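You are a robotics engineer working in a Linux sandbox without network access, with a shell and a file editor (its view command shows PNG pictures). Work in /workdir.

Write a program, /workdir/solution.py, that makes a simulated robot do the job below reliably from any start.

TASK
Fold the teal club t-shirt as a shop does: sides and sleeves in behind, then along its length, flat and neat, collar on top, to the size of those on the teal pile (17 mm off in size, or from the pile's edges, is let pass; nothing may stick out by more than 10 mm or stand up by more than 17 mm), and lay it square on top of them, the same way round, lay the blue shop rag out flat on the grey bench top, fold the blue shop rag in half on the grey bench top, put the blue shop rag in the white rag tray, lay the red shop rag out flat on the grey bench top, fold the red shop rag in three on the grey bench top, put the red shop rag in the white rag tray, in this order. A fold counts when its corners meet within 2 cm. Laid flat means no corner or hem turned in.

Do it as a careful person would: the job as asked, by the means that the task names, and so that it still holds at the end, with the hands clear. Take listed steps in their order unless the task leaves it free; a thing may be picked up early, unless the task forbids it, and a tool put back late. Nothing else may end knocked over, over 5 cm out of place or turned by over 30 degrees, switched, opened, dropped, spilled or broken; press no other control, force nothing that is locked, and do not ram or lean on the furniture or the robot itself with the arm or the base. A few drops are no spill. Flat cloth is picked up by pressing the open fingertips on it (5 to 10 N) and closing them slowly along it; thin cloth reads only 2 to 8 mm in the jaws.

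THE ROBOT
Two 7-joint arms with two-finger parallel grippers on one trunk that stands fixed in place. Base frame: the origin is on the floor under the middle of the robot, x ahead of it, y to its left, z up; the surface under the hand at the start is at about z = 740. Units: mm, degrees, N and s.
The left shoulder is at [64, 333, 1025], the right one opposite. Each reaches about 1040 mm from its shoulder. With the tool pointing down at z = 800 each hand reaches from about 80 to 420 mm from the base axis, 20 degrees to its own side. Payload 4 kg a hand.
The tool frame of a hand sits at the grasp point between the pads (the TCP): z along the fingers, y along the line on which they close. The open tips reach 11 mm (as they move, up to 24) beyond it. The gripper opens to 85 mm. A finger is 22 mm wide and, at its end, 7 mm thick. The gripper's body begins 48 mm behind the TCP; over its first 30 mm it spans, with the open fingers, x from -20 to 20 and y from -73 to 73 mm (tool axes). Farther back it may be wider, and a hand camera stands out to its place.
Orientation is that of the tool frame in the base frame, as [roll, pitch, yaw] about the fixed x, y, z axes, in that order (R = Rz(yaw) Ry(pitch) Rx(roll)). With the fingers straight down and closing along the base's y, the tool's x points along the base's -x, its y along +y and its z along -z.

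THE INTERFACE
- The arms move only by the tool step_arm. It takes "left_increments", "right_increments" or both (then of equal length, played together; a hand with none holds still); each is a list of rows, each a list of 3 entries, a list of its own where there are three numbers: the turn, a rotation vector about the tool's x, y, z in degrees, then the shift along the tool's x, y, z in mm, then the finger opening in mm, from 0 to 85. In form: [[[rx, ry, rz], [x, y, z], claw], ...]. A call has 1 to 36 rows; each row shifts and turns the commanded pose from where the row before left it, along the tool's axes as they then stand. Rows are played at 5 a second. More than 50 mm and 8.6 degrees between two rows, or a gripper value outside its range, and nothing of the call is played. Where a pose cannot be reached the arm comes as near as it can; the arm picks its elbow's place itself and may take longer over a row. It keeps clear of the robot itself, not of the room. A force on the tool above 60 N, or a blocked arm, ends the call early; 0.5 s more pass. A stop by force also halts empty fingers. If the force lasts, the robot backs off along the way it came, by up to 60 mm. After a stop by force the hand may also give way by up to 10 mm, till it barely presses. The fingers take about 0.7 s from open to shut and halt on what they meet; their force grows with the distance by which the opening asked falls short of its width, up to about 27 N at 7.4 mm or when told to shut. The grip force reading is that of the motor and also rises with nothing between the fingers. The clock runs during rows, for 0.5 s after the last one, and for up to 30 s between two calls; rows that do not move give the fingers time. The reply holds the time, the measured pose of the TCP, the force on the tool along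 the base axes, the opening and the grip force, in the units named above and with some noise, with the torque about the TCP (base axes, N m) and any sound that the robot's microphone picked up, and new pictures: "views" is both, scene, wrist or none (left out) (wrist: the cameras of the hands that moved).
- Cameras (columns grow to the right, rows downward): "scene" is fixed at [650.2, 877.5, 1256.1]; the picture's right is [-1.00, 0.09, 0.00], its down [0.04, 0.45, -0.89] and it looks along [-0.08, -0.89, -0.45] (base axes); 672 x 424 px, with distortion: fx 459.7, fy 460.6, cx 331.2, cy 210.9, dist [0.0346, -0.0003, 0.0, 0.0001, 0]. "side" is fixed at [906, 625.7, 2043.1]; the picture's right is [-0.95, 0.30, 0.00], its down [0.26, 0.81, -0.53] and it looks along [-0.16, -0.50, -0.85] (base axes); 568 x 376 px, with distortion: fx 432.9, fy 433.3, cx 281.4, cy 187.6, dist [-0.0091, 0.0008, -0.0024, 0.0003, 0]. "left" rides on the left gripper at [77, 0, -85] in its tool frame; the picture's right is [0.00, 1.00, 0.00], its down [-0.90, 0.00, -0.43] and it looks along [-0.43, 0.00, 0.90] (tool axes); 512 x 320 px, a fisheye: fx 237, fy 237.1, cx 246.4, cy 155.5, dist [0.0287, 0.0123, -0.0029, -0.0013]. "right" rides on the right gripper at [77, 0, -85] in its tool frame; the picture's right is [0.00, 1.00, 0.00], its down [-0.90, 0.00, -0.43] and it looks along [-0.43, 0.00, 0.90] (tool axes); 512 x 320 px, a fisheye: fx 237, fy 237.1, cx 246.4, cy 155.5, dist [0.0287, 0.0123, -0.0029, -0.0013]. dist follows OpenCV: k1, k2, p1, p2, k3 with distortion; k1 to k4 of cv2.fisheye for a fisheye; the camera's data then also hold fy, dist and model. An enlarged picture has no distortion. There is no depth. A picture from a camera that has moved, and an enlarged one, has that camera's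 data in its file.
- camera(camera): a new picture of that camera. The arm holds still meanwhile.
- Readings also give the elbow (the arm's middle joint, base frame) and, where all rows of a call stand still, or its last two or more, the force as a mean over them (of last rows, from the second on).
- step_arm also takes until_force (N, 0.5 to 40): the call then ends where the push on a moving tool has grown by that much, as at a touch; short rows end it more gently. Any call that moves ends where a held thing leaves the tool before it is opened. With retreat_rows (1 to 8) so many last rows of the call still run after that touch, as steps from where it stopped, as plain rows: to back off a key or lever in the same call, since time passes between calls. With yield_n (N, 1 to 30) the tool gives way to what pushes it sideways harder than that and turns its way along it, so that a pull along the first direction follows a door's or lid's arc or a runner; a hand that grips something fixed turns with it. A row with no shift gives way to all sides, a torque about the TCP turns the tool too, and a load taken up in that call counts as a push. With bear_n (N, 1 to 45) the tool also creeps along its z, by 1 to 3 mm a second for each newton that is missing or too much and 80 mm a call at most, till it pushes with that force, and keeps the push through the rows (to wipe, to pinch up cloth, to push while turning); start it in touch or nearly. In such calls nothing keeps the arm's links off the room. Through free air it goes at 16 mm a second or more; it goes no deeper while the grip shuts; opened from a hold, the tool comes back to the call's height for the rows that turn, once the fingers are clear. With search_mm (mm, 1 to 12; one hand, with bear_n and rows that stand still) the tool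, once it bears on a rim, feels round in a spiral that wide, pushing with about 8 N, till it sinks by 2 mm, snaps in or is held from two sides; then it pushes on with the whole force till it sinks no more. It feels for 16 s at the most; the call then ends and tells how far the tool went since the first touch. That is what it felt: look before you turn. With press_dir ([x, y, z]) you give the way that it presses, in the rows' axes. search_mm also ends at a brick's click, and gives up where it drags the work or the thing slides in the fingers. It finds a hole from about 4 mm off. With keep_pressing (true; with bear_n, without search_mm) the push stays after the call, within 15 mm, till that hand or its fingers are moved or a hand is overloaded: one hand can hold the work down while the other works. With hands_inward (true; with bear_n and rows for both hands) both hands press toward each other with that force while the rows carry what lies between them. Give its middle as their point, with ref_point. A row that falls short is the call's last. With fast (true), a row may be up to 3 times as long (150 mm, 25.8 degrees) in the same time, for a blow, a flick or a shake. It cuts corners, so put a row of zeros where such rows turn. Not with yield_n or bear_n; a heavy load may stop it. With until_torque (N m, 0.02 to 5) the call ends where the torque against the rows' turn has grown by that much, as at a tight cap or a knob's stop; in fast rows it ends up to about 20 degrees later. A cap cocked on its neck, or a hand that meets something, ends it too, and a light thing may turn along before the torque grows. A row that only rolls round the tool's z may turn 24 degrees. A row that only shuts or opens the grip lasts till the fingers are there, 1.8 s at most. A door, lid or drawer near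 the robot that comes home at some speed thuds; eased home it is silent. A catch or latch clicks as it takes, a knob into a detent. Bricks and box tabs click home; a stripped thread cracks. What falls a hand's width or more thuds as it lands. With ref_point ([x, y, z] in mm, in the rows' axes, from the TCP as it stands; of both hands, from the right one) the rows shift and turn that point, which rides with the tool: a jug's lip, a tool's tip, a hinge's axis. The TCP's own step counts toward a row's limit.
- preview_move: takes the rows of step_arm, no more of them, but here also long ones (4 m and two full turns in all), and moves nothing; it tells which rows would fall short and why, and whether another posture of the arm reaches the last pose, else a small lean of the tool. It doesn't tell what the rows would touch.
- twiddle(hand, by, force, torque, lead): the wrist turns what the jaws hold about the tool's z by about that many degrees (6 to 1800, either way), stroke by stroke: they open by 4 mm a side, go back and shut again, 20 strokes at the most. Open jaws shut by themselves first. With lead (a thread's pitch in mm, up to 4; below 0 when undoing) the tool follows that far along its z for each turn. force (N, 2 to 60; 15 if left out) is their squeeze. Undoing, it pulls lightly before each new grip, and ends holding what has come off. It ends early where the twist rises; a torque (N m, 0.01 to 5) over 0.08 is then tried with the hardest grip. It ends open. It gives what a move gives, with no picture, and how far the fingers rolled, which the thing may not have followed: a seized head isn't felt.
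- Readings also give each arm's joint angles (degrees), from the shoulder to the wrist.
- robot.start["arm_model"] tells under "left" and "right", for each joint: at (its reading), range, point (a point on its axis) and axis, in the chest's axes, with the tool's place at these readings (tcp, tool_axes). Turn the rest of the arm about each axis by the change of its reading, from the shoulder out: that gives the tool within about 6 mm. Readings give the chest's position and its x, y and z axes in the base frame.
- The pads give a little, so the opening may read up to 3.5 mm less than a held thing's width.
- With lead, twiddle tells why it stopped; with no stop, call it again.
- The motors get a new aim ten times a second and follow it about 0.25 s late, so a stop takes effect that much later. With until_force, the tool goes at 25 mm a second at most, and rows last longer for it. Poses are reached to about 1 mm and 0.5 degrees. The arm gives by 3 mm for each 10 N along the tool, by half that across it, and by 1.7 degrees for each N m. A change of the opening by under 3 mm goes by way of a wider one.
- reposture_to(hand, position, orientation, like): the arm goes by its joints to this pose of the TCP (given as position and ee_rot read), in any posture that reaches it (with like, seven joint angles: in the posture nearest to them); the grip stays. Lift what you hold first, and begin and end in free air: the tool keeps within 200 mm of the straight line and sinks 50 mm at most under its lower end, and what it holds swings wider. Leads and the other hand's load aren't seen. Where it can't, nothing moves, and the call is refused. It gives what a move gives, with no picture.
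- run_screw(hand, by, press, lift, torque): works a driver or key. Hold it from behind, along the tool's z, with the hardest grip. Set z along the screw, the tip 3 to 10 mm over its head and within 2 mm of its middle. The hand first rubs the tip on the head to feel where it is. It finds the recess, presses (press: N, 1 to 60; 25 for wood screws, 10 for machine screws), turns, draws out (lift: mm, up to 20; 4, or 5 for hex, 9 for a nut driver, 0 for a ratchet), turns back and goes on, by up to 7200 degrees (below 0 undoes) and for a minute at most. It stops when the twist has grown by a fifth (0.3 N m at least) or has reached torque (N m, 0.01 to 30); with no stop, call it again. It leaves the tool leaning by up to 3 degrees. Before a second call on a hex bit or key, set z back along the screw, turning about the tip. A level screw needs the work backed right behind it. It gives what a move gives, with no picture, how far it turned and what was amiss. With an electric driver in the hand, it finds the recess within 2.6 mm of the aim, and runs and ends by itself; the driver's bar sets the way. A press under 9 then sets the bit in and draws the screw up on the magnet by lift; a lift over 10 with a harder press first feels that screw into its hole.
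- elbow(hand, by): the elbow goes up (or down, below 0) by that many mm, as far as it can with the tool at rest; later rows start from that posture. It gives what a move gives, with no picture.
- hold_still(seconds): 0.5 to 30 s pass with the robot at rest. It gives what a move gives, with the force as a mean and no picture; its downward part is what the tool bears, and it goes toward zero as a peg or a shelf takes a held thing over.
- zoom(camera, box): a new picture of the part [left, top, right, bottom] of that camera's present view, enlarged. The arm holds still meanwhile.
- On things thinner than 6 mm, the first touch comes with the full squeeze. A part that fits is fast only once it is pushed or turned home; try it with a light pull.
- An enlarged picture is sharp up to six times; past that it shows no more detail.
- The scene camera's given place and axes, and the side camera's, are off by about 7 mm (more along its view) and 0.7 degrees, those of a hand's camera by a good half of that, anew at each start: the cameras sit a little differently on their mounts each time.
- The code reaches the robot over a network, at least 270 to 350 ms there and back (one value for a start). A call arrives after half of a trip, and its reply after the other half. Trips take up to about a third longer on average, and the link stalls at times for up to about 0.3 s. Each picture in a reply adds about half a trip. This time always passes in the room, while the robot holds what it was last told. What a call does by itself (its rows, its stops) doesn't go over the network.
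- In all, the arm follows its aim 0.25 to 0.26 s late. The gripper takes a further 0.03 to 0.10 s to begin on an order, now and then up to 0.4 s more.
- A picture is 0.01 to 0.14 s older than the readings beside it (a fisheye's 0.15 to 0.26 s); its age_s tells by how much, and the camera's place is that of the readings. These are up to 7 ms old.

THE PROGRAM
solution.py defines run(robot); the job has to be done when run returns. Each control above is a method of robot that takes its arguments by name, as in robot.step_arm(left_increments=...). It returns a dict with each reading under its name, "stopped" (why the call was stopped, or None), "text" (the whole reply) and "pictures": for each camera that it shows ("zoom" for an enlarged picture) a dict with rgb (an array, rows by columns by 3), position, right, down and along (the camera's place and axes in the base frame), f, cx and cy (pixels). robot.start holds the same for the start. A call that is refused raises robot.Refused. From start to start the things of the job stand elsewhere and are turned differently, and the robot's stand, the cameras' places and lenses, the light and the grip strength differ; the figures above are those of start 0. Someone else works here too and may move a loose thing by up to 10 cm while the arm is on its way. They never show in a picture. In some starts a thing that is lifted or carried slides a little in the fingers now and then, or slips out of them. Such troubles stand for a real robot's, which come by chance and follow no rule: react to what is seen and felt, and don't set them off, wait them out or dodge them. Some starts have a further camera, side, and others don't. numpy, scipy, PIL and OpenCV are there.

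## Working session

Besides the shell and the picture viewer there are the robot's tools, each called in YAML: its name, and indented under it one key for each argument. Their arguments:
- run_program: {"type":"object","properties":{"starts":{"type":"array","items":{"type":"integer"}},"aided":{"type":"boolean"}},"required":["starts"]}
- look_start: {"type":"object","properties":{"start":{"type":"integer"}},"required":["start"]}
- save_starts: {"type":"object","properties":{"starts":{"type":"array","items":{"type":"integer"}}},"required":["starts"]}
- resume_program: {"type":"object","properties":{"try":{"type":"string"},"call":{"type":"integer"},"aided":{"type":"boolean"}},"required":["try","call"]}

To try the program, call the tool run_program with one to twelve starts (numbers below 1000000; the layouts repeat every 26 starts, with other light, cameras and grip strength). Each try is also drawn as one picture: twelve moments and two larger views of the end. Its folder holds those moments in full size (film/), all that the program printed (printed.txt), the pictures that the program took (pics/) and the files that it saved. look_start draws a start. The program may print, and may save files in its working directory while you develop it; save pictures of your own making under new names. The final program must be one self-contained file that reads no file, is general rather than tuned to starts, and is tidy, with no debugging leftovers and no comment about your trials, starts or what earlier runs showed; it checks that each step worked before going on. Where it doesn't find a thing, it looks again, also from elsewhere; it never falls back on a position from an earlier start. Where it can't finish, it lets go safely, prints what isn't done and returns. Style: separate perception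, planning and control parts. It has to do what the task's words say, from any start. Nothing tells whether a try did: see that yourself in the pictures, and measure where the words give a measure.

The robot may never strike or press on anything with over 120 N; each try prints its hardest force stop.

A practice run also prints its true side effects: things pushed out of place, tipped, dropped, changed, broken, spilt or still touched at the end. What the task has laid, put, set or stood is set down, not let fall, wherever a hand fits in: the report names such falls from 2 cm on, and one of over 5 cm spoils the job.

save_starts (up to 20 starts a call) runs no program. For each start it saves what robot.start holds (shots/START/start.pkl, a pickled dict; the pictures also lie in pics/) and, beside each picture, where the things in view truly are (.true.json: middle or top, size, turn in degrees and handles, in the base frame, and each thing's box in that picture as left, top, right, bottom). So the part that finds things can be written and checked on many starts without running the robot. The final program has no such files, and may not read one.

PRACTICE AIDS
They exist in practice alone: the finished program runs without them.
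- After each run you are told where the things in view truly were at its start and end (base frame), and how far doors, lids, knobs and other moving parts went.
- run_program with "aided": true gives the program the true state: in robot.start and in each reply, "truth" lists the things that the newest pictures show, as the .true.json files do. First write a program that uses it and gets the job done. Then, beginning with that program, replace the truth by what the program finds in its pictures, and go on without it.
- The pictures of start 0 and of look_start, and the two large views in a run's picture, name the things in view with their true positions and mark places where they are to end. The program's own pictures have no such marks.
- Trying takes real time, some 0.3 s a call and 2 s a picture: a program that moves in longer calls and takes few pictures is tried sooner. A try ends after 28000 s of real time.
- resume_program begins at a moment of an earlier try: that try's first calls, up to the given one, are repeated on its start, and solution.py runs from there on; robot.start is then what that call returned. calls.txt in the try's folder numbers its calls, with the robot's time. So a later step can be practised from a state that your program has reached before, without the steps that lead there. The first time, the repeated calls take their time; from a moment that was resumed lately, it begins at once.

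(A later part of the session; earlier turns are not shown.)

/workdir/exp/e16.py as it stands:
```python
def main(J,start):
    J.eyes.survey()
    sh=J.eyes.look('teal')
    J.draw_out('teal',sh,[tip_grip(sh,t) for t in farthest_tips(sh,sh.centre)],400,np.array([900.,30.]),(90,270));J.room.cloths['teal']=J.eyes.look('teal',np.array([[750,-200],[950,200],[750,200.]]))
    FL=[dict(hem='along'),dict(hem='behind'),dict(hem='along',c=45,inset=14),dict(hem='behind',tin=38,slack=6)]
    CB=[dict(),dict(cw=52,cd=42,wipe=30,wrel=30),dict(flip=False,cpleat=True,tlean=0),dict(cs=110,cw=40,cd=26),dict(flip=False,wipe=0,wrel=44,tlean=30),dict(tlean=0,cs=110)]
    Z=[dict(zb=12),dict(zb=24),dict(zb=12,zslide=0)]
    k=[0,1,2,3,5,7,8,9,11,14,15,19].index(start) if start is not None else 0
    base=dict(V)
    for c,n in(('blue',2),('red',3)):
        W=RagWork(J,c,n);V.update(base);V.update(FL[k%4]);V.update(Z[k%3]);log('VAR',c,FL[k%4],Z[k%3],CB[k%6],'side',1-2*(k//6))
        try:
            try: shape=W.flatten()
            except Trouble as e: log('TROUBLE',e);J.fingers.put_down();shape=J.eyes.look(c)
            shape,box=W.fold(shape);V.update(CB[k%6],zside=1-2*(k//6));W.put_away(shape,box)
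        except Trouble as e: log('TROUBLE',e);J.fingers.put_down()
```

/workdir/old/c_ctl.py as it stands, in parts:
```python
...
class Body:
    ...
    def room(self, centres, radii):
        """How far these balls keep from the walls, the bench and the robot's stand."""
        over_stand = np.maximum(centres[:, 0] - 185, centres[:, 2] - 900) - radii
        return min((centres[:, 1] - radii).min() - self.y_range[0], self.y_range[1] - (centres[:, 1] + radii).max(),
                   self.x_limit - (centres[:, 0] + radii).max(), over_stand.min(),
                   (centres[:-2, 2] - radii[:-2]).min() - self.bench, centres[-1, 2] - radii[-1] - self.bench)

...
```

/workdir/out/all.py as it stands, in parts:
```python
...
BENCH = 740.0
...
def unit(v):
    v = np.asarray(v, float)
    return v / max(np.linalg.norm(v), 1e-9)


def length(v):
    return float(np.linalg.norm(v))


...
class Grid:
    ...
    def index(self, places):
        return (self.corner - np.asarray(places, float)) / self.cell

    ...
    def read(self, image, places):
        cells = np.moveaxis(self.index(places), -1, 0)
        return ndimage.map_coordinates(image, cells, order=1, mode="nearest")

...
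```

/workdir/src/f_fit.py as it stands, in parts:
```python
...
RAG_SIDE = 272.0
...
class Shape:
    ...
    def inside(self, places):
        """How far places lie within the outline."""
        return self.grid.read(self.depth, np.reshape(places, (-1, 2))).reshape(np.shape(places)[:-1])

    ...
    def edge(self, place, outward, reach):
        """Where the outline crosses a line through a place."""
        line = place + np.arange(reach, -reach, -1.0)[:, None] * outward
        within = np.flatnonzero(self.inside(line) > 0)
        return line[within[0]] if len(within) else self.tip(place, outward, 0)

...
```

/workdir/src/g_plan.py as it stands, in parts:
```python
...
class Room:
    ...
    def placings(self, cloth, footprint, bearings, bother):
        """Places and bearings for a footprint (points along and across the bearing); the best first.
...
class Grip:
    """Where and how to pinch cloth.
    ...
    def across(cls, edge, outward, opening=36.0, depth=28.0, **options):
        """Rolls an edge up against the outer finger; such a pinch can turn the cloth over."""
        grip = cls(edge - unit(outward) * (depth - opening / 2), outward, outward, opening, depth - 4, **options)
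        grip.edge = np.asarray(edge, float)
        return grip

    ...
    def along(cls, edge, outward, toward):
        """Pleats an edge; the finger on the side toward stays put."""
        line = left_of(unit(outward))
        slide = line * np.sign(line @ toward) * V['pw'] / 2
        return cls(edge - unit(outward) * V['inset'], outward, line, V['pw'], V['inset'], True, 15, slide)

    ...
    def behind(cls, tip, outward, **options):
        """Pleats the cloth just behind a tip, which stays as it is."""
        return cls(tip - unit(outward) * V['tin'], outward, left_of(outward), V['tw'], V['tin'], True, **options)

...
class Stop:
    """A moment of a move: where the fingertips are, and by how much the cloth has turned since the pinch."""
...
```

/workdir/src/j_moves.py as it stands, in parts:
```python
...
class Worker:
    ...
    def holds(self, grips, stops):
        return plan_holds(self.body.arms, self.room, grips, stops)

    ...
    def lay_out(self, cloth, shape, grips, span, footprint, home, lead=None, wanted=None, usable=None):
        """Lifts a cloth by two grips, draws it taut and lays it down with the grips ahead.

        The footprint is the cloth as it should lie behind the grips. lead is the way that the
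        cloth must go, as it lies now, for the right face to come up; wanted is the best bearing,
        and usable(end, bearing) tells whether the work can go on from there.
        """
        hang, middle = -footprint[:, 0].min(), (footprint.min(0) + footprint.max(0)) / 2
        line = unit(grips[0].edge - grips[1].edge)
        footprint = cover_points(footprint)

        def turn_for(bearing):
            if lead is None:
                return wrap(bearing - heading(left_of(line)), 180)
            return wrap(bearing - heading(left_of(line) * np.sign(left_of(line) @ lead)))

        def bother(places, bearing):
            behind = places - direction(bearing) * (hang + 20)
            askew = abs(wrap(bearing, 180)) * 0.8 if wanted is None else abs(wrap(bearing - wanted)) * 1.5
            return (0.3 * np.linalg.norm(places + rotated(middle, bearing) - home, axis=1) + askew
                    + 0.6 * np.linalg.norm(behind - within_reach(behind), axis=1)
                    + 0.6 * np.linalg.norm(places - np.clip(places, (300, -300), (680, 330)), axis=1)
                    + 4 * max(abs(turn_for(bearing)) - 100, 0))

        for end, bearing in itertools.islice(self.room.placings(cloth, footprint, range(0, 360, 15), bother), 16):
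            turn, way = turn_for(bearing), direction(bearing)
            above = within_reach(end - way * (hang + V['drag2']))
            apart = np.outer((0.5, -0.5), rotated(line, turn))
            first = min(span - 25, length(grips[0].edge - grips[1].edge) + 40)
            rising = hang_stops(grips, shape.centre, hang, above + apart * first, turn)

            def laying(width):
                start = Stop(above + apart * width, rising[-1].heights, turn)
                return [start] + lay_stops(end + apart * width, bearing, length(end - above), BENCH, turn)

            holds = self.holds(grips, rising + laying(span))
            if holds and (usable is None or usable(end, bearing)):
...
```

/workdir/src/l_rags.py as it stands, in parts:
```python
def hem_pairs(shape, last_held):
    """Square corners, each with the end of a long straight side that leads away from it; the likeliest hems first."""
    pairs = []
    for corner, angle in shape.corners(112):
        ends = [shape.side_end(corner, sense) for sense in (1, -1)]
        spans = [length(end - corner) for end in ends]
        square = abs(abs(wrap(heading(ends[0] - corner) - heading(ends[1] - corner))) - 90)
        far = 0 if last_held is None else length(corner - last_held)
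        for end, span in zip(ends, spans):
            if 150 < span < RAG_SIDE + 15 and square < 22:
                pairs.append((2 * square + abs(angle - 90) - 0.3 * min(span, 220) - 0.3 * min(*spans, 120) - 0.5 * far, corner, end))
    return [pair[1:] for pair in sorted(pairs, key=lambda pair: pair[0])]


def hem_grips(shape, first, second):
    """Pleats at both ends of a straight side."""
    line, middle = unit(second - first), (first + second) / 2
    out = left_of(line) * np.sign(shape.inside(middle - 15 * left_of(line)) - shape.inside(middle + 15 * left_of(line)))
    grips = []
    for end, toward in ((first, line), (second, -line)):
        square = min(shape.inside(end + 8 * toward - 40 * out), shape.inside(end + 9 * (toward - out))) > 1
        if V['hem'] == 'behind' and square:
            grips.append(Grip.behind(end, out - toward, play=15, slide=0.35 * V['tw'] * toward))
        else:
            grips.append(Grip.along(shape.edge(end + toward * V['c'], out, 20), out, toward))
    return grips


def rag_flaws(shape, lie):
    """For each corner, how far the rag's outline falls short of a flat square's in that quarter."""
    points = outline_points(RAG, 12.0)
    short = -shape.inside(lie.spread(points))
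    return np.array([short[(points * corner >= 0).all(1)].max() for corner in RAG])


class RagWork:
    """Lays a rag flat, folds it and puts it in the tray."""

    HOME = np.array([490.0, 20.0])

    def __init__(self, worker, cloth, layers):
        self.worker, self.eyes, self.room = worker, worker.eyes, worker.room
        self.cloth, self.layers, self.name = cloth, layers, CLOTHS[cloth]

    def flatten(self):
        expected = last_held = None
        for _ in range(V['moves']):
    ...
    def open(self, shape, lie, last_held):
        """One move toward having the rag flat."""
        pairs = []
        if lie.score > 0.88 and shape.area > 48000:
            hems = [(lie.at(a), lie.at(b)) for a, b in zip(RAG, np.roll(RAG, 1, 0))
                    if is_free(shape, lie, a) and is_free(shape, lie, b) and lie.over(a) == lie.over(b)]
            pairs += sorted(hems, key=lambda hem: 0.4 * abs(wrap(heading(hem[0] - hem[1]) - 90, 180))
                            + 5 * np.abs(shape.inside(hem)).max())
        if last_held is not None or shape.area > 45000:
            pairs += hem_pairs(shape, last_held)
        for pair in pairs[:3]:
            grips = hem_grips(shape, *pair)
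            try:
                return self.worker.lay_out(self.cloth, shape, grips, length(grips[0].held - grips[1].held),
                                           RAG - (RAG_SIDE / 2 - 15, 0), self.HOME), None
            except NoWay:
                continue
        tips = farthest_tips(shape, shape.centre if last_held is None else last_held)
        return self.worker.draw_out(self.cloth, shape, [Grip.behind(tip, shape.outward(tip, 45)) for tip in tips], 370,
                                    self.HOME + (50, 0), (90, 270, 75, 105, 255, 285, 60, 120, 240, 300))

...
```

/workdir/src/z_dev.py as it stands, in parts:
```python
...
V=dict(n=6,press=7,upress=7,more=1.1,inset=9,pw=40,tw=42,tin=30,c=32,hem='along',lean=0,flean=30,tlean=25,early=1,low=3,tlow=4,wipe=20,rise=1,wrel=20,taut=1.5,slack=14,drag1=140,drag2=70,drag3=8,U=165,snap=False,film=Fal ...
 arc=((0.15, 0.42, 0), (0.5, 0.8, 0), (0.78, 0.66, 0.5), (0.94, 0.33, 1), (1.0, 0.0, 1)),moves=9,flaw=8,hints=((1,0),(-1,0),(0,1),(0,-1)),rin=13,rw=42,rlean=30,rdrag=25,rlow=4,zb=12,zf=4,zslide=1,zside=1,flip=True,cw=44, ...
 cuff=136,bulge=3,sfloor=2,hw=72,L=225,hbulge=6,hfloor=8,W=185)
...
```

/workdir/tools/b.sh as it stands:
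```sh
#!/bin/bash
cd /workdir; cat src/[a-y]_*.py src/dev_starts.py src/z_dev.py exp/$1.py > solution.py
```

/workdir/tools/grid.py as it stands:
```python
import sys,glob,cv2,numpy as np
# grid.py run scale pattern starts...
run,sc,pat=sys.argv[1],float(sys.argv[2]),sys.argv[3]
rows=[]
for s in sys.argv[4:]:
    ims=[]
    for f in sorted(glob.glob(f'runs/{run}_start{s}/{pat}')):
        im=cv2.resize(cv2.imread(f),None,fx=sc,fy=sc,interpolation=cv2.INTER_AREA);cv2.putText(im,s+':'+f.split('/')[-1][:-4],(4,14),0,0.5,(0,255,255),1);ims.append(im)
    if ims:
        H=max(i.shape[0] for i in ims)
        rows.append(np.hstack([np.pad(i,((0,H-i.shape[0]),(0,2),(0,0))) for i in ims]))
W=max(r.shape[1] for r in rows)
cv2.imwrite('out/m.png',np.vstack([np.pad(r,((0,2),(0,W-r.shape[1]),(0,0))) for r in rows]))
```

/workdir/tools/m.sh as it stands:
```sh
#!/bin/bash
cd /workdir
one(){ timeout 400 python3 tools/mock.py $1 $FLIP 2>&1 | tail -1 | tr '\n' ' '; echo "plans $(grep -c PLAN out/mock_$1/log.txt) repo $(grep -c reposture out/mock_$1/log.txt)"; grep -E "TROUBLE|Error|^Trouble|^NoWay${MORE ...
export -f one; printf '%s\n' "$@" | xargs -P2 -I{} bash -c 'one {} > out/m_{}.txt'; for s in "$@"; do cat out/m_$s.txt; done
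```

```bash
cd /workdir; pkill -f mock.py; sed -i 's/moves=9/moves=3/' src/z_dev.py; tools/b.sh e16; timeout 500 python3 -m cProfile -o out/prof tools/mock.py 0 | tail -1; python3 -c "
import pstats;pstats.Stats('out/prof').sort_stats('cumtime').print_stats(28)" | cut -c1-130 | tail -32; sed -i 's/moves=3/moves=9/' src/z_dev.py; grep -v '^  #' out/mock_0/log.txt | cut -c1-150 | head -24
```

```text
start 0 sim 341 s, real 136 s

   ncalls  tottime  percall  cumtime  percall filename:lineno(function)
    527/1    0.005    0.000  136.789  136.789 {built-in method builtins.exec}
        1    0.010    0.010  136.789  136.789 tools/mock.py:1(<module>)
        1    0.000    0.000  136.104  136.104 /workdir/solution.py:1824(run)
        1    0.000    0.000  136.104  136.104 /workdir/solution.py:1832(main)
        2    0.000    0.000  124.513   62.256 /workdir/solution.py:1663(flatten)
        6    0.000    0.000  119.655   19.942 /workdir/solution.py:1681(open)
      123    0.249    0.002  118.827    0.966 /workdir/solution.py:1514(holds)
      123    1.494    0.012  118.578    0.964 /workdir/solution.py:933(plan_holds)
        7    0.006    0.001  118.348   16.907 /workdir/solution.py:1546(lay_out)
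    26123    0.473    0.000  106.088    0.004 /workdir/solution.py:903(balls)
   138394   16.769    0.000   80.885    0.001 /workdir/solution.py:143(solve)
     6918    0.522    0.000   74.755    0.011 /workdir/solution.py:231(trace)
   649220   32.017    0.000   53.911    0.000 /workdir/solution.py:132(forward)
  5429964   15.994    0.000   22.311    0.000 /workdir/solution.py:72(turn_matrix)
     6893    0.081    0.000   20.763    0.003 /workdir/solution.py:184(natural)
   136815    1.274    0.000   14.477    0.000 /workdir/solution.py:224(balls)
       14    0.001    0.000    9.444    0.675 /workdir/solution.py:1456(look)
   169301    2.048    0.000    8.895    0.000 /workdir/solution.py:171(upright)
     6870    0.043    0.000    8.014    0.001 /workdir/solution.py:900(way)
    42555    0.317    0.000    7.986    0.000 /workdir/solution.py:894(pose)
    43394    0.337    0.000    7.527    0.000 /workdir/solution.py:197(posed)
   513196    2.277    0.000    6.411    0.000 /workdir/solution.py:103(turn_vector)
       52    0.018    0.000    6.054    0.116 /workdir/solution.py:473(__init__)
       83    1.132    0.014    6.019    0.073 /workdir/solution.py:481(add)
  6798062    5.661    0.000    5.661    0.000 {built-in method numpy.array}
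   519692    1.633    0.000    5.576    0.000 /workdir/solution.py:88(tool_axes)
  1258114    1.020    0.000    5.513    0.000 /workdir/solution.py:36(length)


KEYS ['stopped', 'text', 't', 'left_position', 'left_ee_rot', 'left_force', 'left_ft_torque', 'left_width', 'left_gripper_force', 'left_joint angles',
LOOK 1 teal t 20.6 area 25756 views 2
PLAN draw the teal t-shirt out #12 r [306.  75.] [234.  -0.  -0.] -> [840. 220.] [234.  39.  28.]
LOOK 2 teal t 47.4 area 57829 views 2
VAR blue {'hem': 'along'} {'zb': 12} {} side 1
LOOK 3 blue t 55.8 area 13429 views 2
FIT flat 0.261 creased 0.445 False
FLAWS [149.9  56.1 117.4 112.2]
PLAN draw the blue rag out #25 l [635. 481.] [84.  0.  0.] -> [540. 200.] [84.  0.  0.]
LOOK 4 blue t 87.2 area 30114 views 2
FIT flat 0.477 creased 0.713 False
FLAWS [102.9  15.4  45.1 104.5]
PLAN draw the blue rag out #34 r [ 542. -110.] [272.   0.  -0.] -> [540. 200.] [272.   2.   2.]
LOOK 5 blue t 116.0 area 30151 views 2
FIT flat 0.433 creased 0.687 False
FLAWS [ 74.3  88.1  50.7 100.5]
PLAN draw the blue rag out #42 r [ 539. -149.] [269.  -0.  -0.] -> [540. 200.] [269.   2.   2.]
TROUBLE the blue rag does not come to lie flat
LOOK 6 blue t 144.2 area 30177 views 2
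PLAN fold the blue rag #50 l [535. 181.] [100.  -0.   0.] -> [377. 153.] [100.  27.   7.] r [580. -87.] [280.   0.  -0.] -> [ 421. -115.] [280.  19.  
LOOK 7 blue t 166.4 area 18972 views 2
BOX [410.6   8.7] -168.3 [ 58.7 325.6]
PLAN put the blue rag in the tray #59 r [396. -76.] [102.  -0.   0.] -> [ 334. -512.] [ 91. -25.  -0.] l [368.  82.] [282.   0.  -0.] -> [ 335. -352.]
LOOK 8 blue t 201.7 area 21092 views 2
```

```bash
cd /workdir; python3 - <<'EOF'
p='src/l_rags.py';s=open(p).read()
a=s.index('    grips = []\n    for end, toward');b=s.index('def rag_flaws')
s=s[:a]+'''    if length(second - first) < 245:
        return [Grip.behind(first, out - line, slide=0.2 * V['tw'] * line),
                Grip.across(shape.edge(second - 8 * line, out, 20), out, 42, 34, play=45)]
    grips = []
    for end, toward in ((first, line), (second, -line)):
        square = min(shape.inside(end + 8 * toward - 40 * out), shape.inside(end + 9 * (toward - out))) > 1
        if V['hem'] == 'behind' and square:
            grips.append(Grip.behind(end, out - toward, play=15, slide=0.35 * V['tw'] * toward))
        else:
            grips.append(Grip.along(shape.edge(end + toward * V['c'], out, 20), out, toward))
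    return grips


'''+s[b:]
s=s.replace('if 150 < span < RAG_SIDE','if 145 < span < RAG_SIDE')
open(p,'w').write(s)
p='src/j_moves.py';s=open(p).read()
s=s.replace('''        for end, bearing in itertools.islice(self.room.placings(cloth, footprint, range(0, 360, 15), bother), 16):
''','''        can_lift = self.holds(grips, [Stop([grip.held for grip in grips], BENCH + 100)])
        for end, bearing in itertools.islice(self.room.placings(cloth, footprint, range(0, 360, 15), bother), 10 if can_lift else 0):
''').replace("first = min(span - 25, length(grips[0].edge - grips[1].edge) + 40)","first = min(span - 8, length(grips[0].held - grips[1].held) + 30)").replace("line = unit(grips[0].edge - grips[1].edge)","line = unit(grips[0].held - grips[1].held)")
open(p,'w').write(s)
EOF
sed -i "s/dict(hem='along',c=45,inset=14)/dict(hem='along',c=26,inset=15)/" exp/e16.py; tools/b.sh e16; time tools/m.sh 0 8;  grep -v '^  #' out/mock_0/log.txt | cut -c1-150 | head -44
```

```text
start 0 sim 346 s, real 19 s plans 11 repo 4
start 8 sim 347 s, real 19 s plans 11 repo 4
KEYS ['stopped', 'text', 't', 'left_position', 'left_ee_rot', 'left_force', 'left_ft_torque', 'left_width', 'left_gripper_force', 'left_joint angles',
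LOOK 1 teal t 20.6 area 25756 views 2
PLAN draw the teal t-shirt out #12 r [306.  75.] [234.  -0.  -0.] -> [840. 220.] [234.  39.  28.]
LOOK 2 teal t 47.4 area 57829 views 2
VAR blue {'hem': 'along'} {'zb': 12} {} side 1
LOOK 3 blue t 55.8 area 13429 views 2
FIT flat 0.261 creased 0.445 False
FLAWS [149.9  56.1 117.4 112.2]
PLAN draw the blue rag out #25 l [635. 481.] [84.  0.  0.] -> [540. 200.] [84.  0.  0.]
LOOK 4 blue t 87.2 area 30114 views 2
FIT flat 0.477 creased 0.713 False
FLAWS [102.9  15.4  45.1 104.5]
PLAN lay_out #34 r [453.  -0.] [209.  -0.  -0.] -> [620. -49.] [222.   0.   0.] l [498. 152.] [254.  -0.  -0.] -> [620.  89.] [267.   0.   0.]
SPAN 137.34799882991896 144.59912855116707
LOOK 5 blue t 116.4 area 66125 views 2
FIT flat 0.879 creased 0.982 False
FLAWS [26.8 55.1  2.4  2.7]
PLAN lay_out #44 l [367.  94.] [191.  -0.  -0.] -> [620. 104.] [180.   0.   0.] r [399. -71.] [191.  -0.  -0.] -> [620. -64.] [180.   0.   0.]
SPAN 168.0 165.39867470042407
LOOK 6 blue t 144.4 area 73979 views 2
FIT flat 1.000 creased 1.000 False
FLAWS [1.9 0.5 0.8 1.8]
PLAN fold the blue rag #54 l [514. 143.] [90.  0.  0.] -> [353. 143.] [90. 22.  5.] r [ 514. -103.] [270.  -0.  -0.] -> [ 353. -103.] [270.  13.  12.]
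LOOK 7 blue t 167.0 area 36828 views 2
BOX [401.  20.] -179.8 [134. 272.]
PLAN put the blue rag in the tray #63 r [334. -60.] [90. -0.  0.] -> [ 373. -512.] [ 91. -25.  -0.] l [334. 100.] [105.  -0.   0.] -> [ 371. -352.] [1
LOOK 8 blue t 201.1 area 41598 views 2
BOX [ 334.8 -434.5] 1.1 [143.2 287.5]
VAR red {'hem': 'along'} {'zb': 12} {} side 1
LOOK 9 red t 204.7 area 13439 views 2
FIT flat 0.261 creased 0.446 False
FLAWS [150.9  55.6 116.7 111.9]
PLAN draw the red rag out #74 r [ 667. -452.] [173.  -0.   0.] -> [540. 200.] [173.   2.   2.]
LOOK 10 red t 231.1 area 30143 views 2
FIT flat 0.455 creased 0.713 False
FLAWS [105.   93.4  53.9  30.2]
PLAN lay_out #82 r [454.  -1.] [209.  -0.  -0.] -> [620. -50.] [222.   0.   0.] l [500. 153.] [254.  -0.  -0.] -> [620.  90.] [267.   0.   0.]
SPAN 139.20983748015433 146.50251710469493
LOOK 11 red t 260.3 area 65888 views 2
FIT flat 0.881 creased 0.986 False
FLAWS [27.9 57.3  1.6  1.7]
PLAN lay_out #92 l [367.  94.] [191.  -0.  -0.] -> [620. 104.] [179.   0.   0.] r [400. -71.] [191.  -0.  -0.] -> [620. -64.] [179.   0.   0.]
SPAN 168.01190434013895 165.4005628165997
LOOK 12 red t 288.3 area 74303 views 2
real	0m19.855s
user	0m37.671s
sys	0m1.386s
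```

```bash
cd /workdir; sed -i 's/HOME = np.array(\[490.0, 20.0\])/HOME = np.array([530.0, 20.0])/; s/self.HOME + (50, 0), (90/self.HOME, (90/' src/l_rags.py; tools/b.sh e16; tools/m.sh 14 19
```

```text
start 14 sim 348 s, real 17 s plans 11 repo 4
start 19 sim 556 s, real 26 s plans 18 repo 4
TROUBLE the red rag does not come to lie flat
```

run_program:
  starts: [0,1,2,3,5,7,8,9,11,14,15,19]
  aided: true

```text
start 0: the program ran to its end; ended at 408 s after 145 calls; force stops 0; side effects: none; picture: runs/019_start0/film.png
truly, at the start (base frame, mm): teal club t-shirt middle [408.0, 25.0, 772.0], its own corners (two of the hem, then the upper outer ends) [[396.0, 103.0, 741.0], [411.0, 32.0, 741.0], [314.0, -33.0, 741.0], [479.0, 86.0, 741.0]], the middle of its top edge [393.0, -61.0, 745.0], 21% lying open; blue shop rag middle [627.0, 401.0, 756.0], its own corners [[677.0, 325.0, 741.0], [665.0, 438.0, 741.0], [523.0, 416.0, 741.0], [551.0, 303.0, 741.0]], 31% lying open; grey bench top top [610.0, -10.0, 740.0], turned -90.0 degrees; white rag tray top [341.0, -432.0, 744.0], turned -89.0 degrees; red shop rag middle [587.0, -444.0, 761.0], its own corners [[574.0, -444.0, 741.0], [520.0, -406.0, 761.0], [517.0, -448.0, 768.0], [705.0, -503.0, 752.0]], 22% lying open; white rag tray middle [341.0, -432.0, 754.0], turned -89.0 degrees
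truly, at the end (base frame, mm): teal club t-shirt middle [812.0, 14.0, 753.0], its own corners (two of the hem, then the upper outer ends) [[907.0, 6.0, 743.0], [728.0, -23.0, 741.0], [807.0, -161.0, 741.0], [844.0, 240.0, 741.0]], the middle of its top edge [798.0, 5.0, 755.0], 38% lying open; blue shop rag middle [424.0, 7.0, 750.0], its own corners [[515.0, 134.0, 741.0], [441.0, -119.0, 741.0], [373.0, -101.0, 741.0], [470.0, 114.0, 741.0]], 41% lying open; grey bench top top [610.0, -10.0, 740.0], turned -90.0 degrees; white rag tray top [341.0, -432.0, 744.0], turned -89.0 degrees; red shop rag middle [669.0, 298.0, 755.0], its own corners [[713.0, 301.0, 745.0], [564.0, 416.0, 741.0], [741.0, 295.0, 741.0], [768.0, 219.0, 741.0]], 34% lying open; folded club t-shirt middle [369.0, 433.0, 771.0], turned -77.0 degrees; white rag tray middle [341.0, -432.0, 754.0], turned -89.0 degrees; folded club t-shirt middle [380.0, 445.0, 750.0], turned -80.0 degrees

start 1: the program ran to its end; ended at 688 s after 222 calls; force stops 0; side effects: none; picture: runs/019_start1/film.png
truly, at the start (base frame, mm): teal club t-shirt middle [425.0, 122.0, 772.0], its own corners (two of the hem, then the upper outer ends) [[420.0, 201.0, 741.0], [429.0, 129.0, 741.0], [327.0, 72.0, 741.0], [502.0, 178.0, 741.0]], the middle of its top edge [403.0, 38.0, 745.0], 20% lying open; blue shop rag middle [637.0, 501.0, 773.0], its own corners [[694.0, 435.0, 766.0], [668.0, 539.0, 741.0], [542.0, 518.0, 782.0], [592.0, 403.0, 742.0]], 32% lying open; grey bench top top [610.0, 90.0, 740.0], turned -90.0 degrees; white rag tray top [335.0, -296.0, 744.0], turned -86.0 degrees; red shop rag middle [587.0, -344.0, 761.0], its own corners [[575.0, -344.0, 741.0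], [520.0, -306.0, 761.0], [517.0, -348.0, 768.0], [706.0, -402.0, 752.0]], 22% lying open; white rag tray middle [335.0, -296.0, 754.0], turned -86.0 degrees
truly, at the end (base frame, mm): teal club t-shirt middle [813.0, -9.0, 753.0], its own corners (two of the hem, then the upper outer ends) [[920.0, -51.0, 750.0], [712.0, -36.0, 742.0], [841.0, -217.0, 748.0], [847.0, 219.0, 745.0]], the middle of its top edge [793.0, -9.0, 756.0], 39% lying open; blue shop rag middle [363.0, -284.0, 754.0], its own corners [[303.0, -176.0, 751.0], [383.0, -275.0, 757.0], [386.0, -430.0, 745.0], [277.0, -377.0, 758.0]], 41% lying open; grey bench top top [610.0, 90.0, 740.0], turned -90.0 degrees; white rag tray top [360.0, -296.0, 744.0], turned -85.0 degrees; red shop rag middle [462.0, 174.0, 750.0], its own corners [[433.0, 50.0, 744.0], [559.0, 150.0, 762.0], [352.0, 202.0, 750.0], [442.0, 129.0, 746.0]], 35% lying open; white rag tray middle [360.0, -296.0, 754.0], turned -85.0 degrees; folded club t-shirt middle [505.0, 532.0, 771.0], turned -82.0 degrees; folded club t-shirt middle [517.0, 541.0, 750.0], turned -85.0 degrees

start 2: the program ran to its end; ended at 687 s after 232 calls; force stops 0; side effects: none; picture: runs/019_start2/film.png
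truly, at the start (base frame, mm): teal club t-shirt middle [433.0, 114.0, 772.0], its own corners (two of the hem, then the upper outer ends) [[422.0, 192.0, 741.0], [436.0, 121.0, 741.0], [338.0, 57.0, 741.0], [505.0, 174.0, 741.0]], the middle of its top edge [417.0, 28.0, 745.0], 20% lying open; blue shop rag middle [627.0, 501.0, 756.0], its own corners [[677.0, 425.0, 741.0], [665.0, 538.0, 741.0], [523.0, 516.0, 741.0], [551.0, 403.0, 741.0]], 31% lying open; grey bench top top [610.0, 90.0, 740.0], turned -90.0 degrees; white rag tray top [324.0, -340.0, 744.0], turned -93.0 degrees; red shop rag middle [587.0, -344.0, 761.0], its own corners [[574.0, -344.0, 741.0], [520.0, -306.0, 761.0], [517.0, -348.0, 768.0], [705.0, -403.0, 752.0]], 22% lying open; white rag tray middle [324.0, -340.0, 754.0], turned -93.0 degrees
truly, at the end (base frame, mm): teal club t-shirt middle [817.0, 3.0, 752.0], its own corners (two of the hem, then the upper outer ends) [[914.0, -28.0, 744.0], [723.0, -25.0, 742.0], [837.0, -184.0, 742.0], [849.0, 246.0, 741.0]], the middle of its top edge [800.0, 3.0, 755.0], 40% lying open; blue shop rag middle [390.0, 19.0, 743.0], its own corners [[433.0, 154.0, 741.0], [402.0, -113.0, 745.0], [409.0, -117.0, 753.0], [410.0, 133.0, 742.0]], 51% lying open; grey bench top top [610.0, 90.0, 740.0], turned -90.0 degrees; white rag tray top [314.0, -342.0, 744.0], turned -91.0 degrees; red shop rag middle [298.0, -361.0, 754.0], its own corners [[242.0, -502.0, 765.0], [407.0, -389.0, 749.0], [345.0, -199.0, 745.0], [240.0, -273.0, 745.0]], 50% lying open; white rag tray middle [314.0, -342.0, 754.0], turned -91.0 degrees; folded club t-shirt middle [370.0, 485.0, 771.0], turned -102.0 degrees; folded club t-shirt middle [380.0, 483.0, 750.0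], turned -104.0 degrees

start 3: the program ran to its end; ended at 663 s after 216 calls; force stops 0; side effects: none; picture: runs/019_start3/film.png
truly, at the start (base frame, mm): teal club t-shirt middle [436.0, 49.0, 772.0], its own corners (two of the hem, then the upper outer ends) [[433.0, 128.0, 741.0], [440.0, 56.0, 741.0], [337.0, 1.0, 741.0], [514.0, 102.0, 741.0]], the middle of its top edge [412.0, -35.0, 745.0], 20% lying open; blue shop rag middle [634.0, 394.0, 762.0], its own corners [[681.0, 325.0, 743.0], [665.0, 438.0, 741.0], [538.0, 431.0, 794.0], [563.0, 297.0, 741.0]], 27% lying open; grey bench top top [610.0, -10.0, 740.0], turned -90.0 degrees; white rag tray top [334.0, -434.0, 744.0], turned -95.0 degrees; red shop rag middle [587.0, -444.0, 761.0], its own corners [[574.0, -444.0, 741.0], [520.0, -406.0, 761.0], [517.0, -448.0, 768.0], [705.0, -503.0, 752.0]], 22% lying open; white rag tray middle [334.0, -434.0, 754.0], turned -95.0 degrees
truly, at the end (base frame, mm): teal club t-shirt middle [812.0, 12.0, 753.0], its own corners (two of the hem, then the upper outer ends) [[890.0, 9.0, 744.0], [732.0, -25.0, 741.0], [843.0, -194.0, 746.0], [844.0, 246.0, 742.0]], the middle of its top edge [795.0, 7.0, 757.0], 40% lying open; blue shop rag middle [382.0, 19.0, 747.0], its own corners [[508.0, -81.0, 741.0], [399.0, 134.0, 742.0], [373.0, 145.0, 755.0], [413.0, -104.0, 748.0]], 53% lying open; grey bench top top [610.0, -10.0, 740.0], turned -90.0 degrees; white rag tray top [334.0, -434.0, 744.0], turned -95.0 degrees; red shop rag middle [612.0, -297.0, 749.0], its own corners [[619.0, -467.0, 749.0], [561.0, -322.0, 769.0], [715.0, -140.0, 763.0], [655.0, -344.0, 741.0]], 41% lying open; white rag tray middle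 [334.0, -434.0, 754.0], turned -95.0 degrees; folded club t-shirt middle [450.0, 399.0, 771.0], turned -98.0 degrees; folded club t-shirt middle [461.0, 396.0, 750.0], turned -101.0 degrees

start 5: the program ran to its end; ended at 670 s after 215 calls; force stops 0; side effects: none; picture: runs/019_start5/film.png
truly, at the start (base frame, mm): teal club t-shirt middle [407.0, 43.0, 772.0], its own corners (two of the hem, then the upper outer ends) [[400.0, 122.0, 741.0], [411.0, 50.0, 741.0], [310.0, -9.0, 741.0], [483.0, 100.0, 741.0]], the middle of its top edge [387.0, -41.0, 745.0], 21% lying open; blue shop rag middle [629.0, 398.0, 758.0], its own corners [[679.0, 325.0, 741.0], [665.0, 438.0, 741.0], [529.0, 420.0, 758.0], [556.0, 297.0, 741.0]], 29% lying open; grey bench top top [610.0, -10.0, 740.0], turned -90.0 degrees; white rag tray top [321.0, -431.0, 744.0], turned -89.0 degrees; red shop rag middle [587.0, -444.0, 761.0], its own corners [[574.0, -444.0, 741.0], [520.0, -406.0, 761.0], [517.0, -448.0, 768.0], [705.0, -503.0, 752.0]], 22% lying open; white rag tray middle [321.0, -431.0, 754.0], turned -89.0 degrees
truly, at the end (base frame, mm): teal club t-shirt middle [652.0, -215.0, 753.0], its own corners (two of the hem, then the upper outer ends) [[732.0, -232.0, 741.0], [597.0, -282.0, 752.0], [644.0, -234.0, 741.0], [733.0, 6.0, 754.0]], the middle of its top edge [772.0, -228.0, 780.0], 42% lying open; blue shop rag middle [463.0, 116.0, 749.0], its own corners [[552.0, 43.0, 741.0], [399.0, 9.0, 762.0], [526.0, 86.0, 742.0], [523.0, 243.0, 771.0]], 43% lying open; grey bench top top [610.0, -10.0, 740.0], turned -90.0 degrees; white rag tray top [321.0, -431.0, 744.0], turned -89.0 degrees; red shop rag middle [421.0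, -152.0, 752.0], its own corners [[542.0, -174.0, 741.0], [444.0, -180.0, 764.0], [315.0, -103.0, 741.0], [459.0, -68.0, 741.0]], 34% lying open; white rag tray middle [321.0, -431.0, 754.0], turned -89.0 degrees; folded club t-shirt middle [407.0, 396.0, 771.0], turned -95.0 degrees; folded club t-shirt middle [417.0, 394.0, 750.0], turned -98.0 degrees

start 7: the program ran to its end; ended at 736 s after 231 calls; force stops 0; side effects: none; picture: runs/019_start7/film.png
truly, at the start (base frame, mm): teal club t-shirt middle [444.0, 90.0, 772.0], its own corners (two of the hem, then the upper outer ends) [[439.0, 169.0, 741.0], [448.0, 97.0, 741.0], [346.0, 40.0, 741.0], [521.0, 146.0, 741.0]], the middle of its top edge [423.0, 6.0, 745.0], 20% lying open; blue shop rag middle [627.0, 451.0, 756.0], its own corners [[677.0, 375.0, 741.0], [665.0, 488.0, 741.0], [523.0, 466.0, 741.0], [551.0, 353.0, 741.0]], 31% lying open; grey bench top top [610.0, 40.0, 740.0], turned -90.0 degrees; white rag tray top [320.0, -361.0, 744.0], turned -90.0 degrees; red shop rag middle [587.0, -394.0, 761.0], its own corners [[574.0, -394.0, 741.0], [520.0, -356.0, 761.0], [517.0, -398.0, 768.0], [705.0, -453.0, 752.0]], 22% lying open; white rag tray middle [320.0, -361.0, 754.0], turned -90.0 degrees
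truly, at the end (base frame, mm): teal club t-shirt middle [817.0, 13.0, 754.0], its own corners (two of the hem, then the upper outer ends) [[920.0, -24.0, 742.0], [718.0, -24.0, 742.0], [824.0, -93.0, 741.0], [850.0, 242.0, 748.0]], the middle of its top edge [796.0, 8.0, 753.0], 37% lying open; blue shop rag middle [408.0, -10.0, 750.0], its own corners [[388.0, 96.0, 741.0], [447.0, -45.0, 741.0], [503.0, -102.0, 741.0], [365.0, 83.0, 746.0]], 32% lying open; grey bench top top [610.0, 40.0, 740.0], turned -90.0 degrees; white rag tray top [319.0, -361.0, 744.0], turned -90.0 degrees; red shop rag middle [359.0, -348.0, 755.0], its own corners [[329.0, -363.0, 745.0], [480.0, -263.0, 754.0], [266.0, -213.0, 752.0], [229.0, -469.0, 745.0]], 67% lying open; folded club t-shirt middle [379.0, 468.0, 771.0], turned -62.0 degrees; white rag tray middle [319.0, -361.0, 754.0], turned -90.0 degrees; folded club t-shirt middle [385.0, 473.0, 750.0], turned -65.0 degrees

start 8: the program ran to its end; ended at 692 s after 232 calls; force stops 0; side effects: none; picture: runs/019_start8/film.png
truly, at the start (base frame, mm): teal club t-shirt middle [430.0, 137.0, 772.0], its own corners (two of the hem, then the upper outer ends) [[428.0, 216.0, 741.0], [434.0, 144.0, 741.0], [330.0, 91.0, 741.0], [509.0, 189.0, 741.0]], the middle of its top edge [405.0, 54.0, 745.0], 21% lying open; blue shop rag middle [636.0, 497.0, 765.0], its own corners [[679.0, 426.0, 741.0], [665.0, 538.0, 741.0], [529.0, 528.0, 786.0], [575.0, 391.0, 750.0]], 27% lying open; grey bench top top [610.0, 90.0, 740.0], turned -90.0 degrees; white rag tray top [328.0, -214.0, 744.0], turned 87.0 degrees; red shop rag middle [587.0, -344.0, 761.0], its own corners [[575.0, -344.0, 741.0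], [520.0, -306.0, 761.0], [517.0, -348.0, 768.0], [706.0, -402.0, 752.0]], 22% lying open; white rag tray middle [328.0, -214.0, 754.0], turned 87.0 degrees
truly, at the end (base frame, mm): teal club t-shirt middle [725.0, -27.0, 752.0], its own corners (two of the hem, then the upper outer ends) [[795.0, 23.0, 742.0], [679.0, -110.0, 741.0], [847.0, -182.0, 744.0], [618.0, 179.0, 742.0]], the middle of its top edge [708.0, -33.0, 757.0], 39% lying open; blue shop rag middle [288.0, -218.0, 753.0], its own corners [[320.0, -95.0, 749.0], [260.0, -328.0, 779.0], [314.0, -175.0, 746.0], [375.0, -153.0, 769.0]], 35% lying open; grey bench top top [610.0, 90.0, 740.0], turned -90.0 degrees; white rag tray top [328.0, -214.0, 744.0], turned 87.0 degrees; red shop rag middle [321.0, -180.0, 758.0], its own corners [[281.0, -329.0, 784.0], [322.0, -144.0, 748.0], [383.0, -75.0, 747.0], [340.0, -86.0, 760.0]], 31% lying open; white rag tray middle [328.0, -214.0, 754.0], turned 87.0 degrees; folded club t-shirt middle [465.0, 477.0, 771.0], turned -90.0 degrees; folded club t-shirt middle [476.0, 479.0, 750.0], turned -93.0 degrees

start 9: the program ran to its end; ended at 678 s after 204 calls; force stops 0; side effects: none; picture: runs/019_start9/film.png
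truly, at the start (base frame, mm): teal club t-shirt middle [431.0, 111.0, 772.0], its own corners (two of the hem, then the upper outer ends) [[419.0, 189.0, 741.0], [434.0, 118.0, 741.0], [336.0, 54.0, 741.0], [503.0, 172.0, 741.0]], the middle of its top edge [415.0, 26.0, 745.0], 21% lying open; blue shop rag middle [627.0, 501.0, 756.0], its own corners [[677.0, 425.0, 741.0], [665.0, 538.0, 741.0], [523.0, 516.0, 741.0], [551.0, 403.0, 741.0]], 31% lying open; grey bench top top [610.0, 90.0, 740.0], turned -90.0 degrees; white rag tray top [327.0, -319.0, 744.0], turned -90.0 degrees; red shop rag middle [587.0, -344.0, 761.0], its own corners [[575.0, -344.0, 741.0], [520.0, -306.0, 761.0], [517.0, -348.0, 768.0], [706.0, -402.0, 752.0]], 22% lying open; white rag tray middle [327.0, -319.0, 754.0], turned -90.0 degrees
truly, at the end (base frame, mm): teal club t-shirt middle [815.0, -13.0, 753.0], its own corners (two of the hem, then the upper outer ends) [[881.0, -16.0, 742.0], [721.0, -47.0, 742.0], [819.0, -161.0, 741.0], [853.0, 225.0, 748.0]], the middle of its top edge [814.0, -22.0, 753.0], 41% lying open; blue shop rag middle [515.0, 88.0, 750.0], its own corners [[618.0, -2.0, 741.0], [474.0, 37.0, 741.0], [449.0, 166.0, 750.0], [507.0, 24.0, 745.0]], 34% lying open; grey bench top top [610.0, 90.0, 740.0], turned -90.0 degrees; white rag tray top [323.0, -319.0, 744.0], turned -90.0 degrees; red shop rag middle [489.0, -140.0, 752.0], its own corners [[502.0, -216.0, 741.0], [525.0, -218.0, 757.0], [491.0, -98.0, 762.0], [522.0, -216.0, 742.0]], 23% lying open; white rag tray middle [323.0, -319.0, 754.0], turned -90.0 degrees; folded club t-shirt middle [390.0, 484.0, 771.0], turned -85.0 degrees; folded club t-shirt middle [402.0, 491.0, 750.0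], turned -88.0 degrees

start 11: the program ran to its end; ended at 759 s after 226 calls; force stops 0; side effects: none; picture: runs/019_start11/film.png
truly, at the start (base frame, mm): teal club t-shirt middle [435.0, 107.0, 772.0], its own corners (two of the hem, then the upper outer ends) [[425.0, 185.0, 741.0], [438.0, 114.0, 741.0], [339.0, 51.0, 741.0], [508.0, 167.0, 741.0]], the middle of its top edge [418.0, 22.0, 745.0], 20% lying open; blue shop rag middle [630.0, 498.0, 758.0], its own corners [[680.0, 426.0, 741.0], [665.0, 538.0, 741.0], [529.0, 522.0, 776.0], [560.0, 395.0, 741.0]], 30% lying open; grey bench top top [610.0, 90.0, 740.0], turned -90.0 degrees; white rag tray top [333.0, -304.0, 744.0], turned -87.0 degrees; red shop rag middle [587.0, -344.0, 761.0], its own corners [[575.0, -344.0, 741.0], [520.0, -306.0, 761.0], [517.0, -348.0, 768.0], [706.0, -402.0, 752.0]], 22% lying open; white rag tray middle [333.0, -304.0, 754.0], turned -87.0 degrees
truly, at the end (base frame, mm): teal club t-shirt middle [802.0, -6.0, 752.0], its own corners (two of the hem, then the upper outer ends) [[907.0, -35.0, 742.0], [727.0, -30.0, 741.0], [811.0, -194.0, 741.0], [851.0, 232.0, 753.0]], the middle of its top edge [797.0, -16.0, 757.0], 40% lying open; blue shop rag middle [411.0, 45.0, 744.0], its own corners [[452.0, 191.0, 743.0], [443.0, 167.0, 741.0], [492.0, -83.0, 741.0], [474.0, -69.0, 770.0]], 50% lying open; grey bench top top [610.0, 90.0, 740.0], turned -90.0 degrees; white rag tray top [340.0, -304.0, 744.0], turned -89.0 degrees; red shop rag middle [302.0, -301.0, 758.0], its own corners [[328.0, -229.0, 760.0], [313.0, -160.0, 745.0], [302.0, -269.0, 751.0], [215.0, -418.0, 764.0]], 34% lying open; white rag tray middle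 [340.0, -304.0, 754.0], turned -89.0 degrees; folded club t-shirt middle [398.0, 490.0, 771.0], turned -119.0 degrees; folded club t-shirt middle [414.0, 490.0, 750.0], turned -122.0 degrees

start 14: the program ran to its end; ended at 621 s after 200 calls; force stops 0; side effects: none; picture: runs/019_start14/film.png
truly, at the start (base frame, mm): teal club t-shirt middle [459.0, 107.0, 772.0], its own corners (two of the hem, then the upper outer ends) [[455.0, 186.0, 741.0], [463.0, 114.0, 741.0], [361.0, 58.0, 741.0], [536.0, 162.0, 741.0]], the middle of its top edge [437.0, 23.0, 745.0], 21% lying open; blue shop rag middle [632.0, 497.0, 758.0], its own corners [[680.0, 425.0, 742.0], [664.0, 538.0, 741.0], [535.0, 525.0, 776.0], [551.0, 403.0, 741.0]], 29% lying open; grey bench top top [610.0, 90.0, 740.0], turned -90.0 degrees; white rag tray top [413.0, -166.0, 744.0], turned 15.0 degrees; red shop rag middle [587.0, -344.0, 761.0], its own corners [[575.0, -344.0, 741.0], [520.0, -306.0, 761.0], [517.0, -348.0, 768.0], [706.0, -402.0, 752.0]], 22% lying open; white rag tray middle [413.0, -166.0, 754.0], turned 15.0 degrees
truly, at the end (base frame, mm): teal club t-shirt middle [819.0, 8.0, 756.0], its own corners (two of the hem, then the upper outer ends) [[897.0, -52.0, 742.0], [697.0, -4.0, 747.0], [837.0, -82.0, 747.0], [850.0, 236.0, 749.0]], the middle of its top edge [791.0, 4.0, 771.0], 36% lying open; blue shop rag middle [564.0, 101.0, 751.0], its own corners [[603.0, -45.0, 745.0], [555.0, 198.0, 741.0], [452.0, 195.0, 756.0], [581.0, 127.0, 747.0]], 38% lying open; grey bench top top [610.0, 90.0, 740.0], turned -90.0 degrees; white rag tray top [413.0, -166.0, 744.0], turned 15.0 degrees; red shop rag middle [291.0, 248.0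, 752.0], its own corners [[314.0, 298.0, 767.0], [326.0, 174.0, 772.0], [308.0, 105.0, 761.0], [238.0, 219.0, 742.0]], 28% lying open; folded club t-shirt middle [421.0, 488.0, 771.0], turned -90.0 degrees; white rag tray middle [413.0, -166.0, 754.0], turned 15.0 degrees; folded club t-shirt middle [431.0, 491.0, 750.0], turned -92.0 degrees

start 15: the program ran to its end; ended at 798 s after 253 calls; force stops 0; side effects: none; picture: runs/019_start15/film.png
truly, at the start (base frame, mm): teal club t-shirt middle [393.0, 112.0, 772.0], its own corners (two of the hem, then the upper outer ends) [[373.0, 189.0, 741.0], [395.0, 119.0, 741.0], [306.0, 44.0, 741.0], [457.0, 181.0, 741.0]], the middle of its top edge [387.0, 25.0, 745.0], 20% lying open; blue shop rag middle [639.0, 495.0, 767.0], its own corners [[680.0, 426.0, 743.0], [665.0, 538.0, 741.0], [528.0, 517.0, 782.0], [576.0, 401.0, 743.0]], 26% lying open; grey bench top top [610.0, 90.0, 740.0], turned -90.0 degrees; white rag tray top [343.0, -280.0, 744.0], turned -90.0 degrees; red shop rag middle [587.0, -344.0, 761.0], its own corners [[575.0, -344.0, 741.0], [520.0, -306.0, 761.0], [517.0, -348.0, 768.0], [706.0, -402.0, 752.0]], 22% lying open; white rag tray middle [343.0, -280.0, 754.0], turned -90.0 degrees
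truly, at the end (base frame, mm): teal club t-shirt middle [810.0, 7.0, 753.0], its own corners (two of the hem, then the upper outer ends) [[895.0, 1.0, 751.0], [708.0, -54.0, 741.0], [799.0, -100.0, 741.0], [841.0, 237.0, 744.0]], the middle of its top edge [806.0, 0.0, 750.0], 39% lying open; blue shop rag middle [387.0, -260.0, 756.0], its own corners [[333.0, -250.0, 745.0], [310.0, -377.0, 756.0], [403.0, -299.0, 776.0], [366.0, -191.0, 747.0]], 32% lying open; grey bench top top [610.0, 90.0, 740.0], turned -90.0 degrees; white rag tray top [334.0, -282.0, 744.0], turned -88.0 degrees; red shop rag middle [305.0, -265.0, 756.0], its own corners [[394.0, -409.0, 745.0], [305.0, -281.0, 746.0], [310.0, -121.0, 745.0], [376.0, -169.0, 745.0]], 47% lying open; white rag tray middle [334.0, -282.0, 754.0], turned -88.0 degrees; folded club t-shirt middle [498.0, 536.0, 771.0], turned -94.0 degrees; folded club t-shirt middle [508.0, 535.0, 750.0], turned -97.0 degrees

start 19: the program ran to its end; ended at 706 s after 233 calls; force stops 0; side effects: none; picture: runs/019_start19/film.png
truly, at the start (base frame, mm): teal club t-shirt middle [409.0, 120.0, 772.0], its own corners (two of the hem, then the upper outer ends) [[398.0, 198.0, 741.0], [412.0, 127.0, 741.0], [314.0, 63.0, 741.0], [481.0, 180.0, 741.0]], the middle of its top edge [392.0, 34.0, 745.0], 21% lying open; blue shop rag middle [630.0, 498.0, 758.0], its own corners [[679.0, 425.0, 742.0], [665.0, 538.0, 741.0], [531.0, 528.0, 759.0], [562.0, 396.0, 741.0]], 29% lying open; grey bench top top [610.0, 90.0, 740.0], turned -90.0 degrees; white rag tray top [340.0, -200.0, 744.0], turned -91.0 degrees; red shop rag middle [587.0, -344.0, 761.0], its own corners [[574.0, -344.0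, 741.0], [520.0, -306.0, 761.0], [517.0, -348.0, 768.0], [705.0, -403.0, 752.0]], 22% lying open; white rag tray middle [340.0, -200.0, 754.0], turned -91.0 degrees
truly, at the end (base frame, mm): teal club t-shirt middle [806.0, -5.0, 753.0], its own corners (two of the hem, then the upper outer ends) [[900.0, -13.0, 743.0], [715.0, -42.0, 741.0], [797.0, -116.0, 741.0], [844.0, 220.0, 749.0]], the middle of its top edge [803.0, -13.0, 751.0], 39% lying open; blue shop rag middle [541.0, 4.0, 752.0], its own corners [[494.0, 93.0, 751.0], [657.0, 64.0, 747.0], [581.0, 40.0, 746.0], [460.0, -41.0, 769.0]], 32% lying open; grey bench top top [610.0, 90.0, 740.0], turned -90.0 degrees; white rag tray top [339.0, -205.0, 744.0], turned -91.0 degrees; red shop rag middle [328.0, -212.0, 748.0], its own corners [[370.0, -357.0, 745.0], [366.0, -83.0, 747.0], [385.0, -62.0, 749.0], [427.0, -319.0, 752.0]], 57% lying open; white rag tray middle [339.0, -205.0, 754.0], turned -91.0 degrees; folded club t-shirt middle [406.0, 483.0, 771.0], turned -107.0 degrees; folded club t-shirt middle [416.0, 484.0, 750.0], turned -109.0 degrees
```

```bash
cd /workdir; for s in 0 1 2 3 5 7 8 9 11 14 15 19; do echo -n "$s: "; grep -v '^  #' runs/019_start$s/log.txt | awk '/^VAR/{printf "\n   %s %s ",$2,$4} /^LOOK/{printf "%d ",$7/1000} /^PLAN/{printf "%s ",substr($2,1,1)} /^AGAIN/{printf "+ "} /^TROUBLE/{printf "! "}'; echo; done; python3 tools/grid.py 019 0.19 'o*.jpg' 0 1 2 3 5 7 8 9 11 14 15 19
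```

```text
0: 30 d 57 
   blue 'along'} 22 d 31 d ! 32 d + 27 l 38 d 26 d 35 l + 59 l 45 l ! 59 f ! 
   red 'along'} 17 d ! 26 f + 24 ! 
1: 30 d 57 
   blue 'behind'} 26 d 21 d 40 l + 31 d 32 d 26 d 28 l 60 l ! 58 d ! 29 f 31 p 29 
   red 'behind'} 17 d 32 l 50 l 72 l 52 l 48 l 40 d 32 l 32 d ! 28 f 25 ! 
2: 30 d 59 
   blue 'along', 22 d 26 d 41 l ! 54 l ! 51 l 54 l 55 l 56 l 59 l ! 57 f 36 ! 
   red 'along', 17 d 29 d ! 31 d 34 l 49 l 58 l 61 l 60 l 61 l ! 59 f 30 p 35 
3: 30 d 59 
   blue 'behind', 20 d 28 d 36 d 33 l 34 d 35 l 41 d 37 l 50 l + ! 43 f 39 ! 
   red 'behind', 16 d 31 d 25 d 26 d 31 d ! 19 d 27 d 31 d 32 l ! 31 f 29 ! 
5: 30 d 63 
   blue 'along'} 22 d 25 l 32 d 34 l 35 d 31 d ! 23 d 36 l 34 d ! 35 f 33 ! 
   red 'along'} 16 d 29 d 30 l 43 d 22 d 24 l 36 d 26 d 39 l + ! 28 f 25 ! 
7: 30 d 57 
   blue 'behind'} 22 d 26 d 40 l ! 15 d 22 d 31 d 29 d 27 l ! 48 l ! 45 f 26 ! 
   red 'behind'} 16 d 21 l 25 d 39 l 46 l 51 d 33 d 38 l 50 l l ! 49 f 29 p 48 
8: 30 d 60 
   blue 'along', 22 d 21 d ! 34 d 31 l 44 d 33 l 43 d 38 l 38 d ! 42 f 28 p 26 
   red 'along', 17 d 30 l 35 d 40 l + 46 l 53 l 60 l 59 l 58 l ! 60 f 24 p 21 
9: 30 d 62 
   blue 'behind', 22 d 26 d 30 l ! 17 d 19 d 25 l 29 d 24 d 32 d ! 24 f ! 
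   red 'behind', 17 d 26 d 22 d 20 d 27 l 35 d 27 l 39 d 25 d ! 18 f + 15 ! 
11: 30 d 58 
   blue 'along'} 22 d 22 d 28 d 26 d 27 d 31 l 36 d 29 d 41 l ! 67 f 37 p ! 
   red 'along'} 17 d 37 d 41 l 42 d 30 l 28 d 30 d 22 d 23 d ! 35 f 26 p 24 
14: 30 d 54 
   blue 'behind'} 21 d 20 l 20 d 33 l 53 l 52 l 40 d 27 l 44 d ! 27 ! 
   red 'behind'} 17 d 30 l ! 28 d 31 l 25 d 26 l 25 d 22 d 30 d ! 20 ! 
15: 30 d 59 
   blue 'along', 21 d 21 d 29 d + 21 d 40 l 56 l 46 l + 44 d 23 d ! 23 f + 25 p 24 
   red 'along', 17 d 22 d 19 d 31 d 43 l 46 l 45 l 66 l 71 l ! 69 f 33 p 32 
19: 30 d 58 
   blue 'behind', 22 d 26 d 43 l + 52 l 56 l 65 l 48 l 37 d + 21 d ! 30 f 21 ! 
   red 'behind', 16 d 33 d 27 l 54 l 43 d 34 d 33 l ! 56 l 59 l ! 61 f 30 p 40 
```

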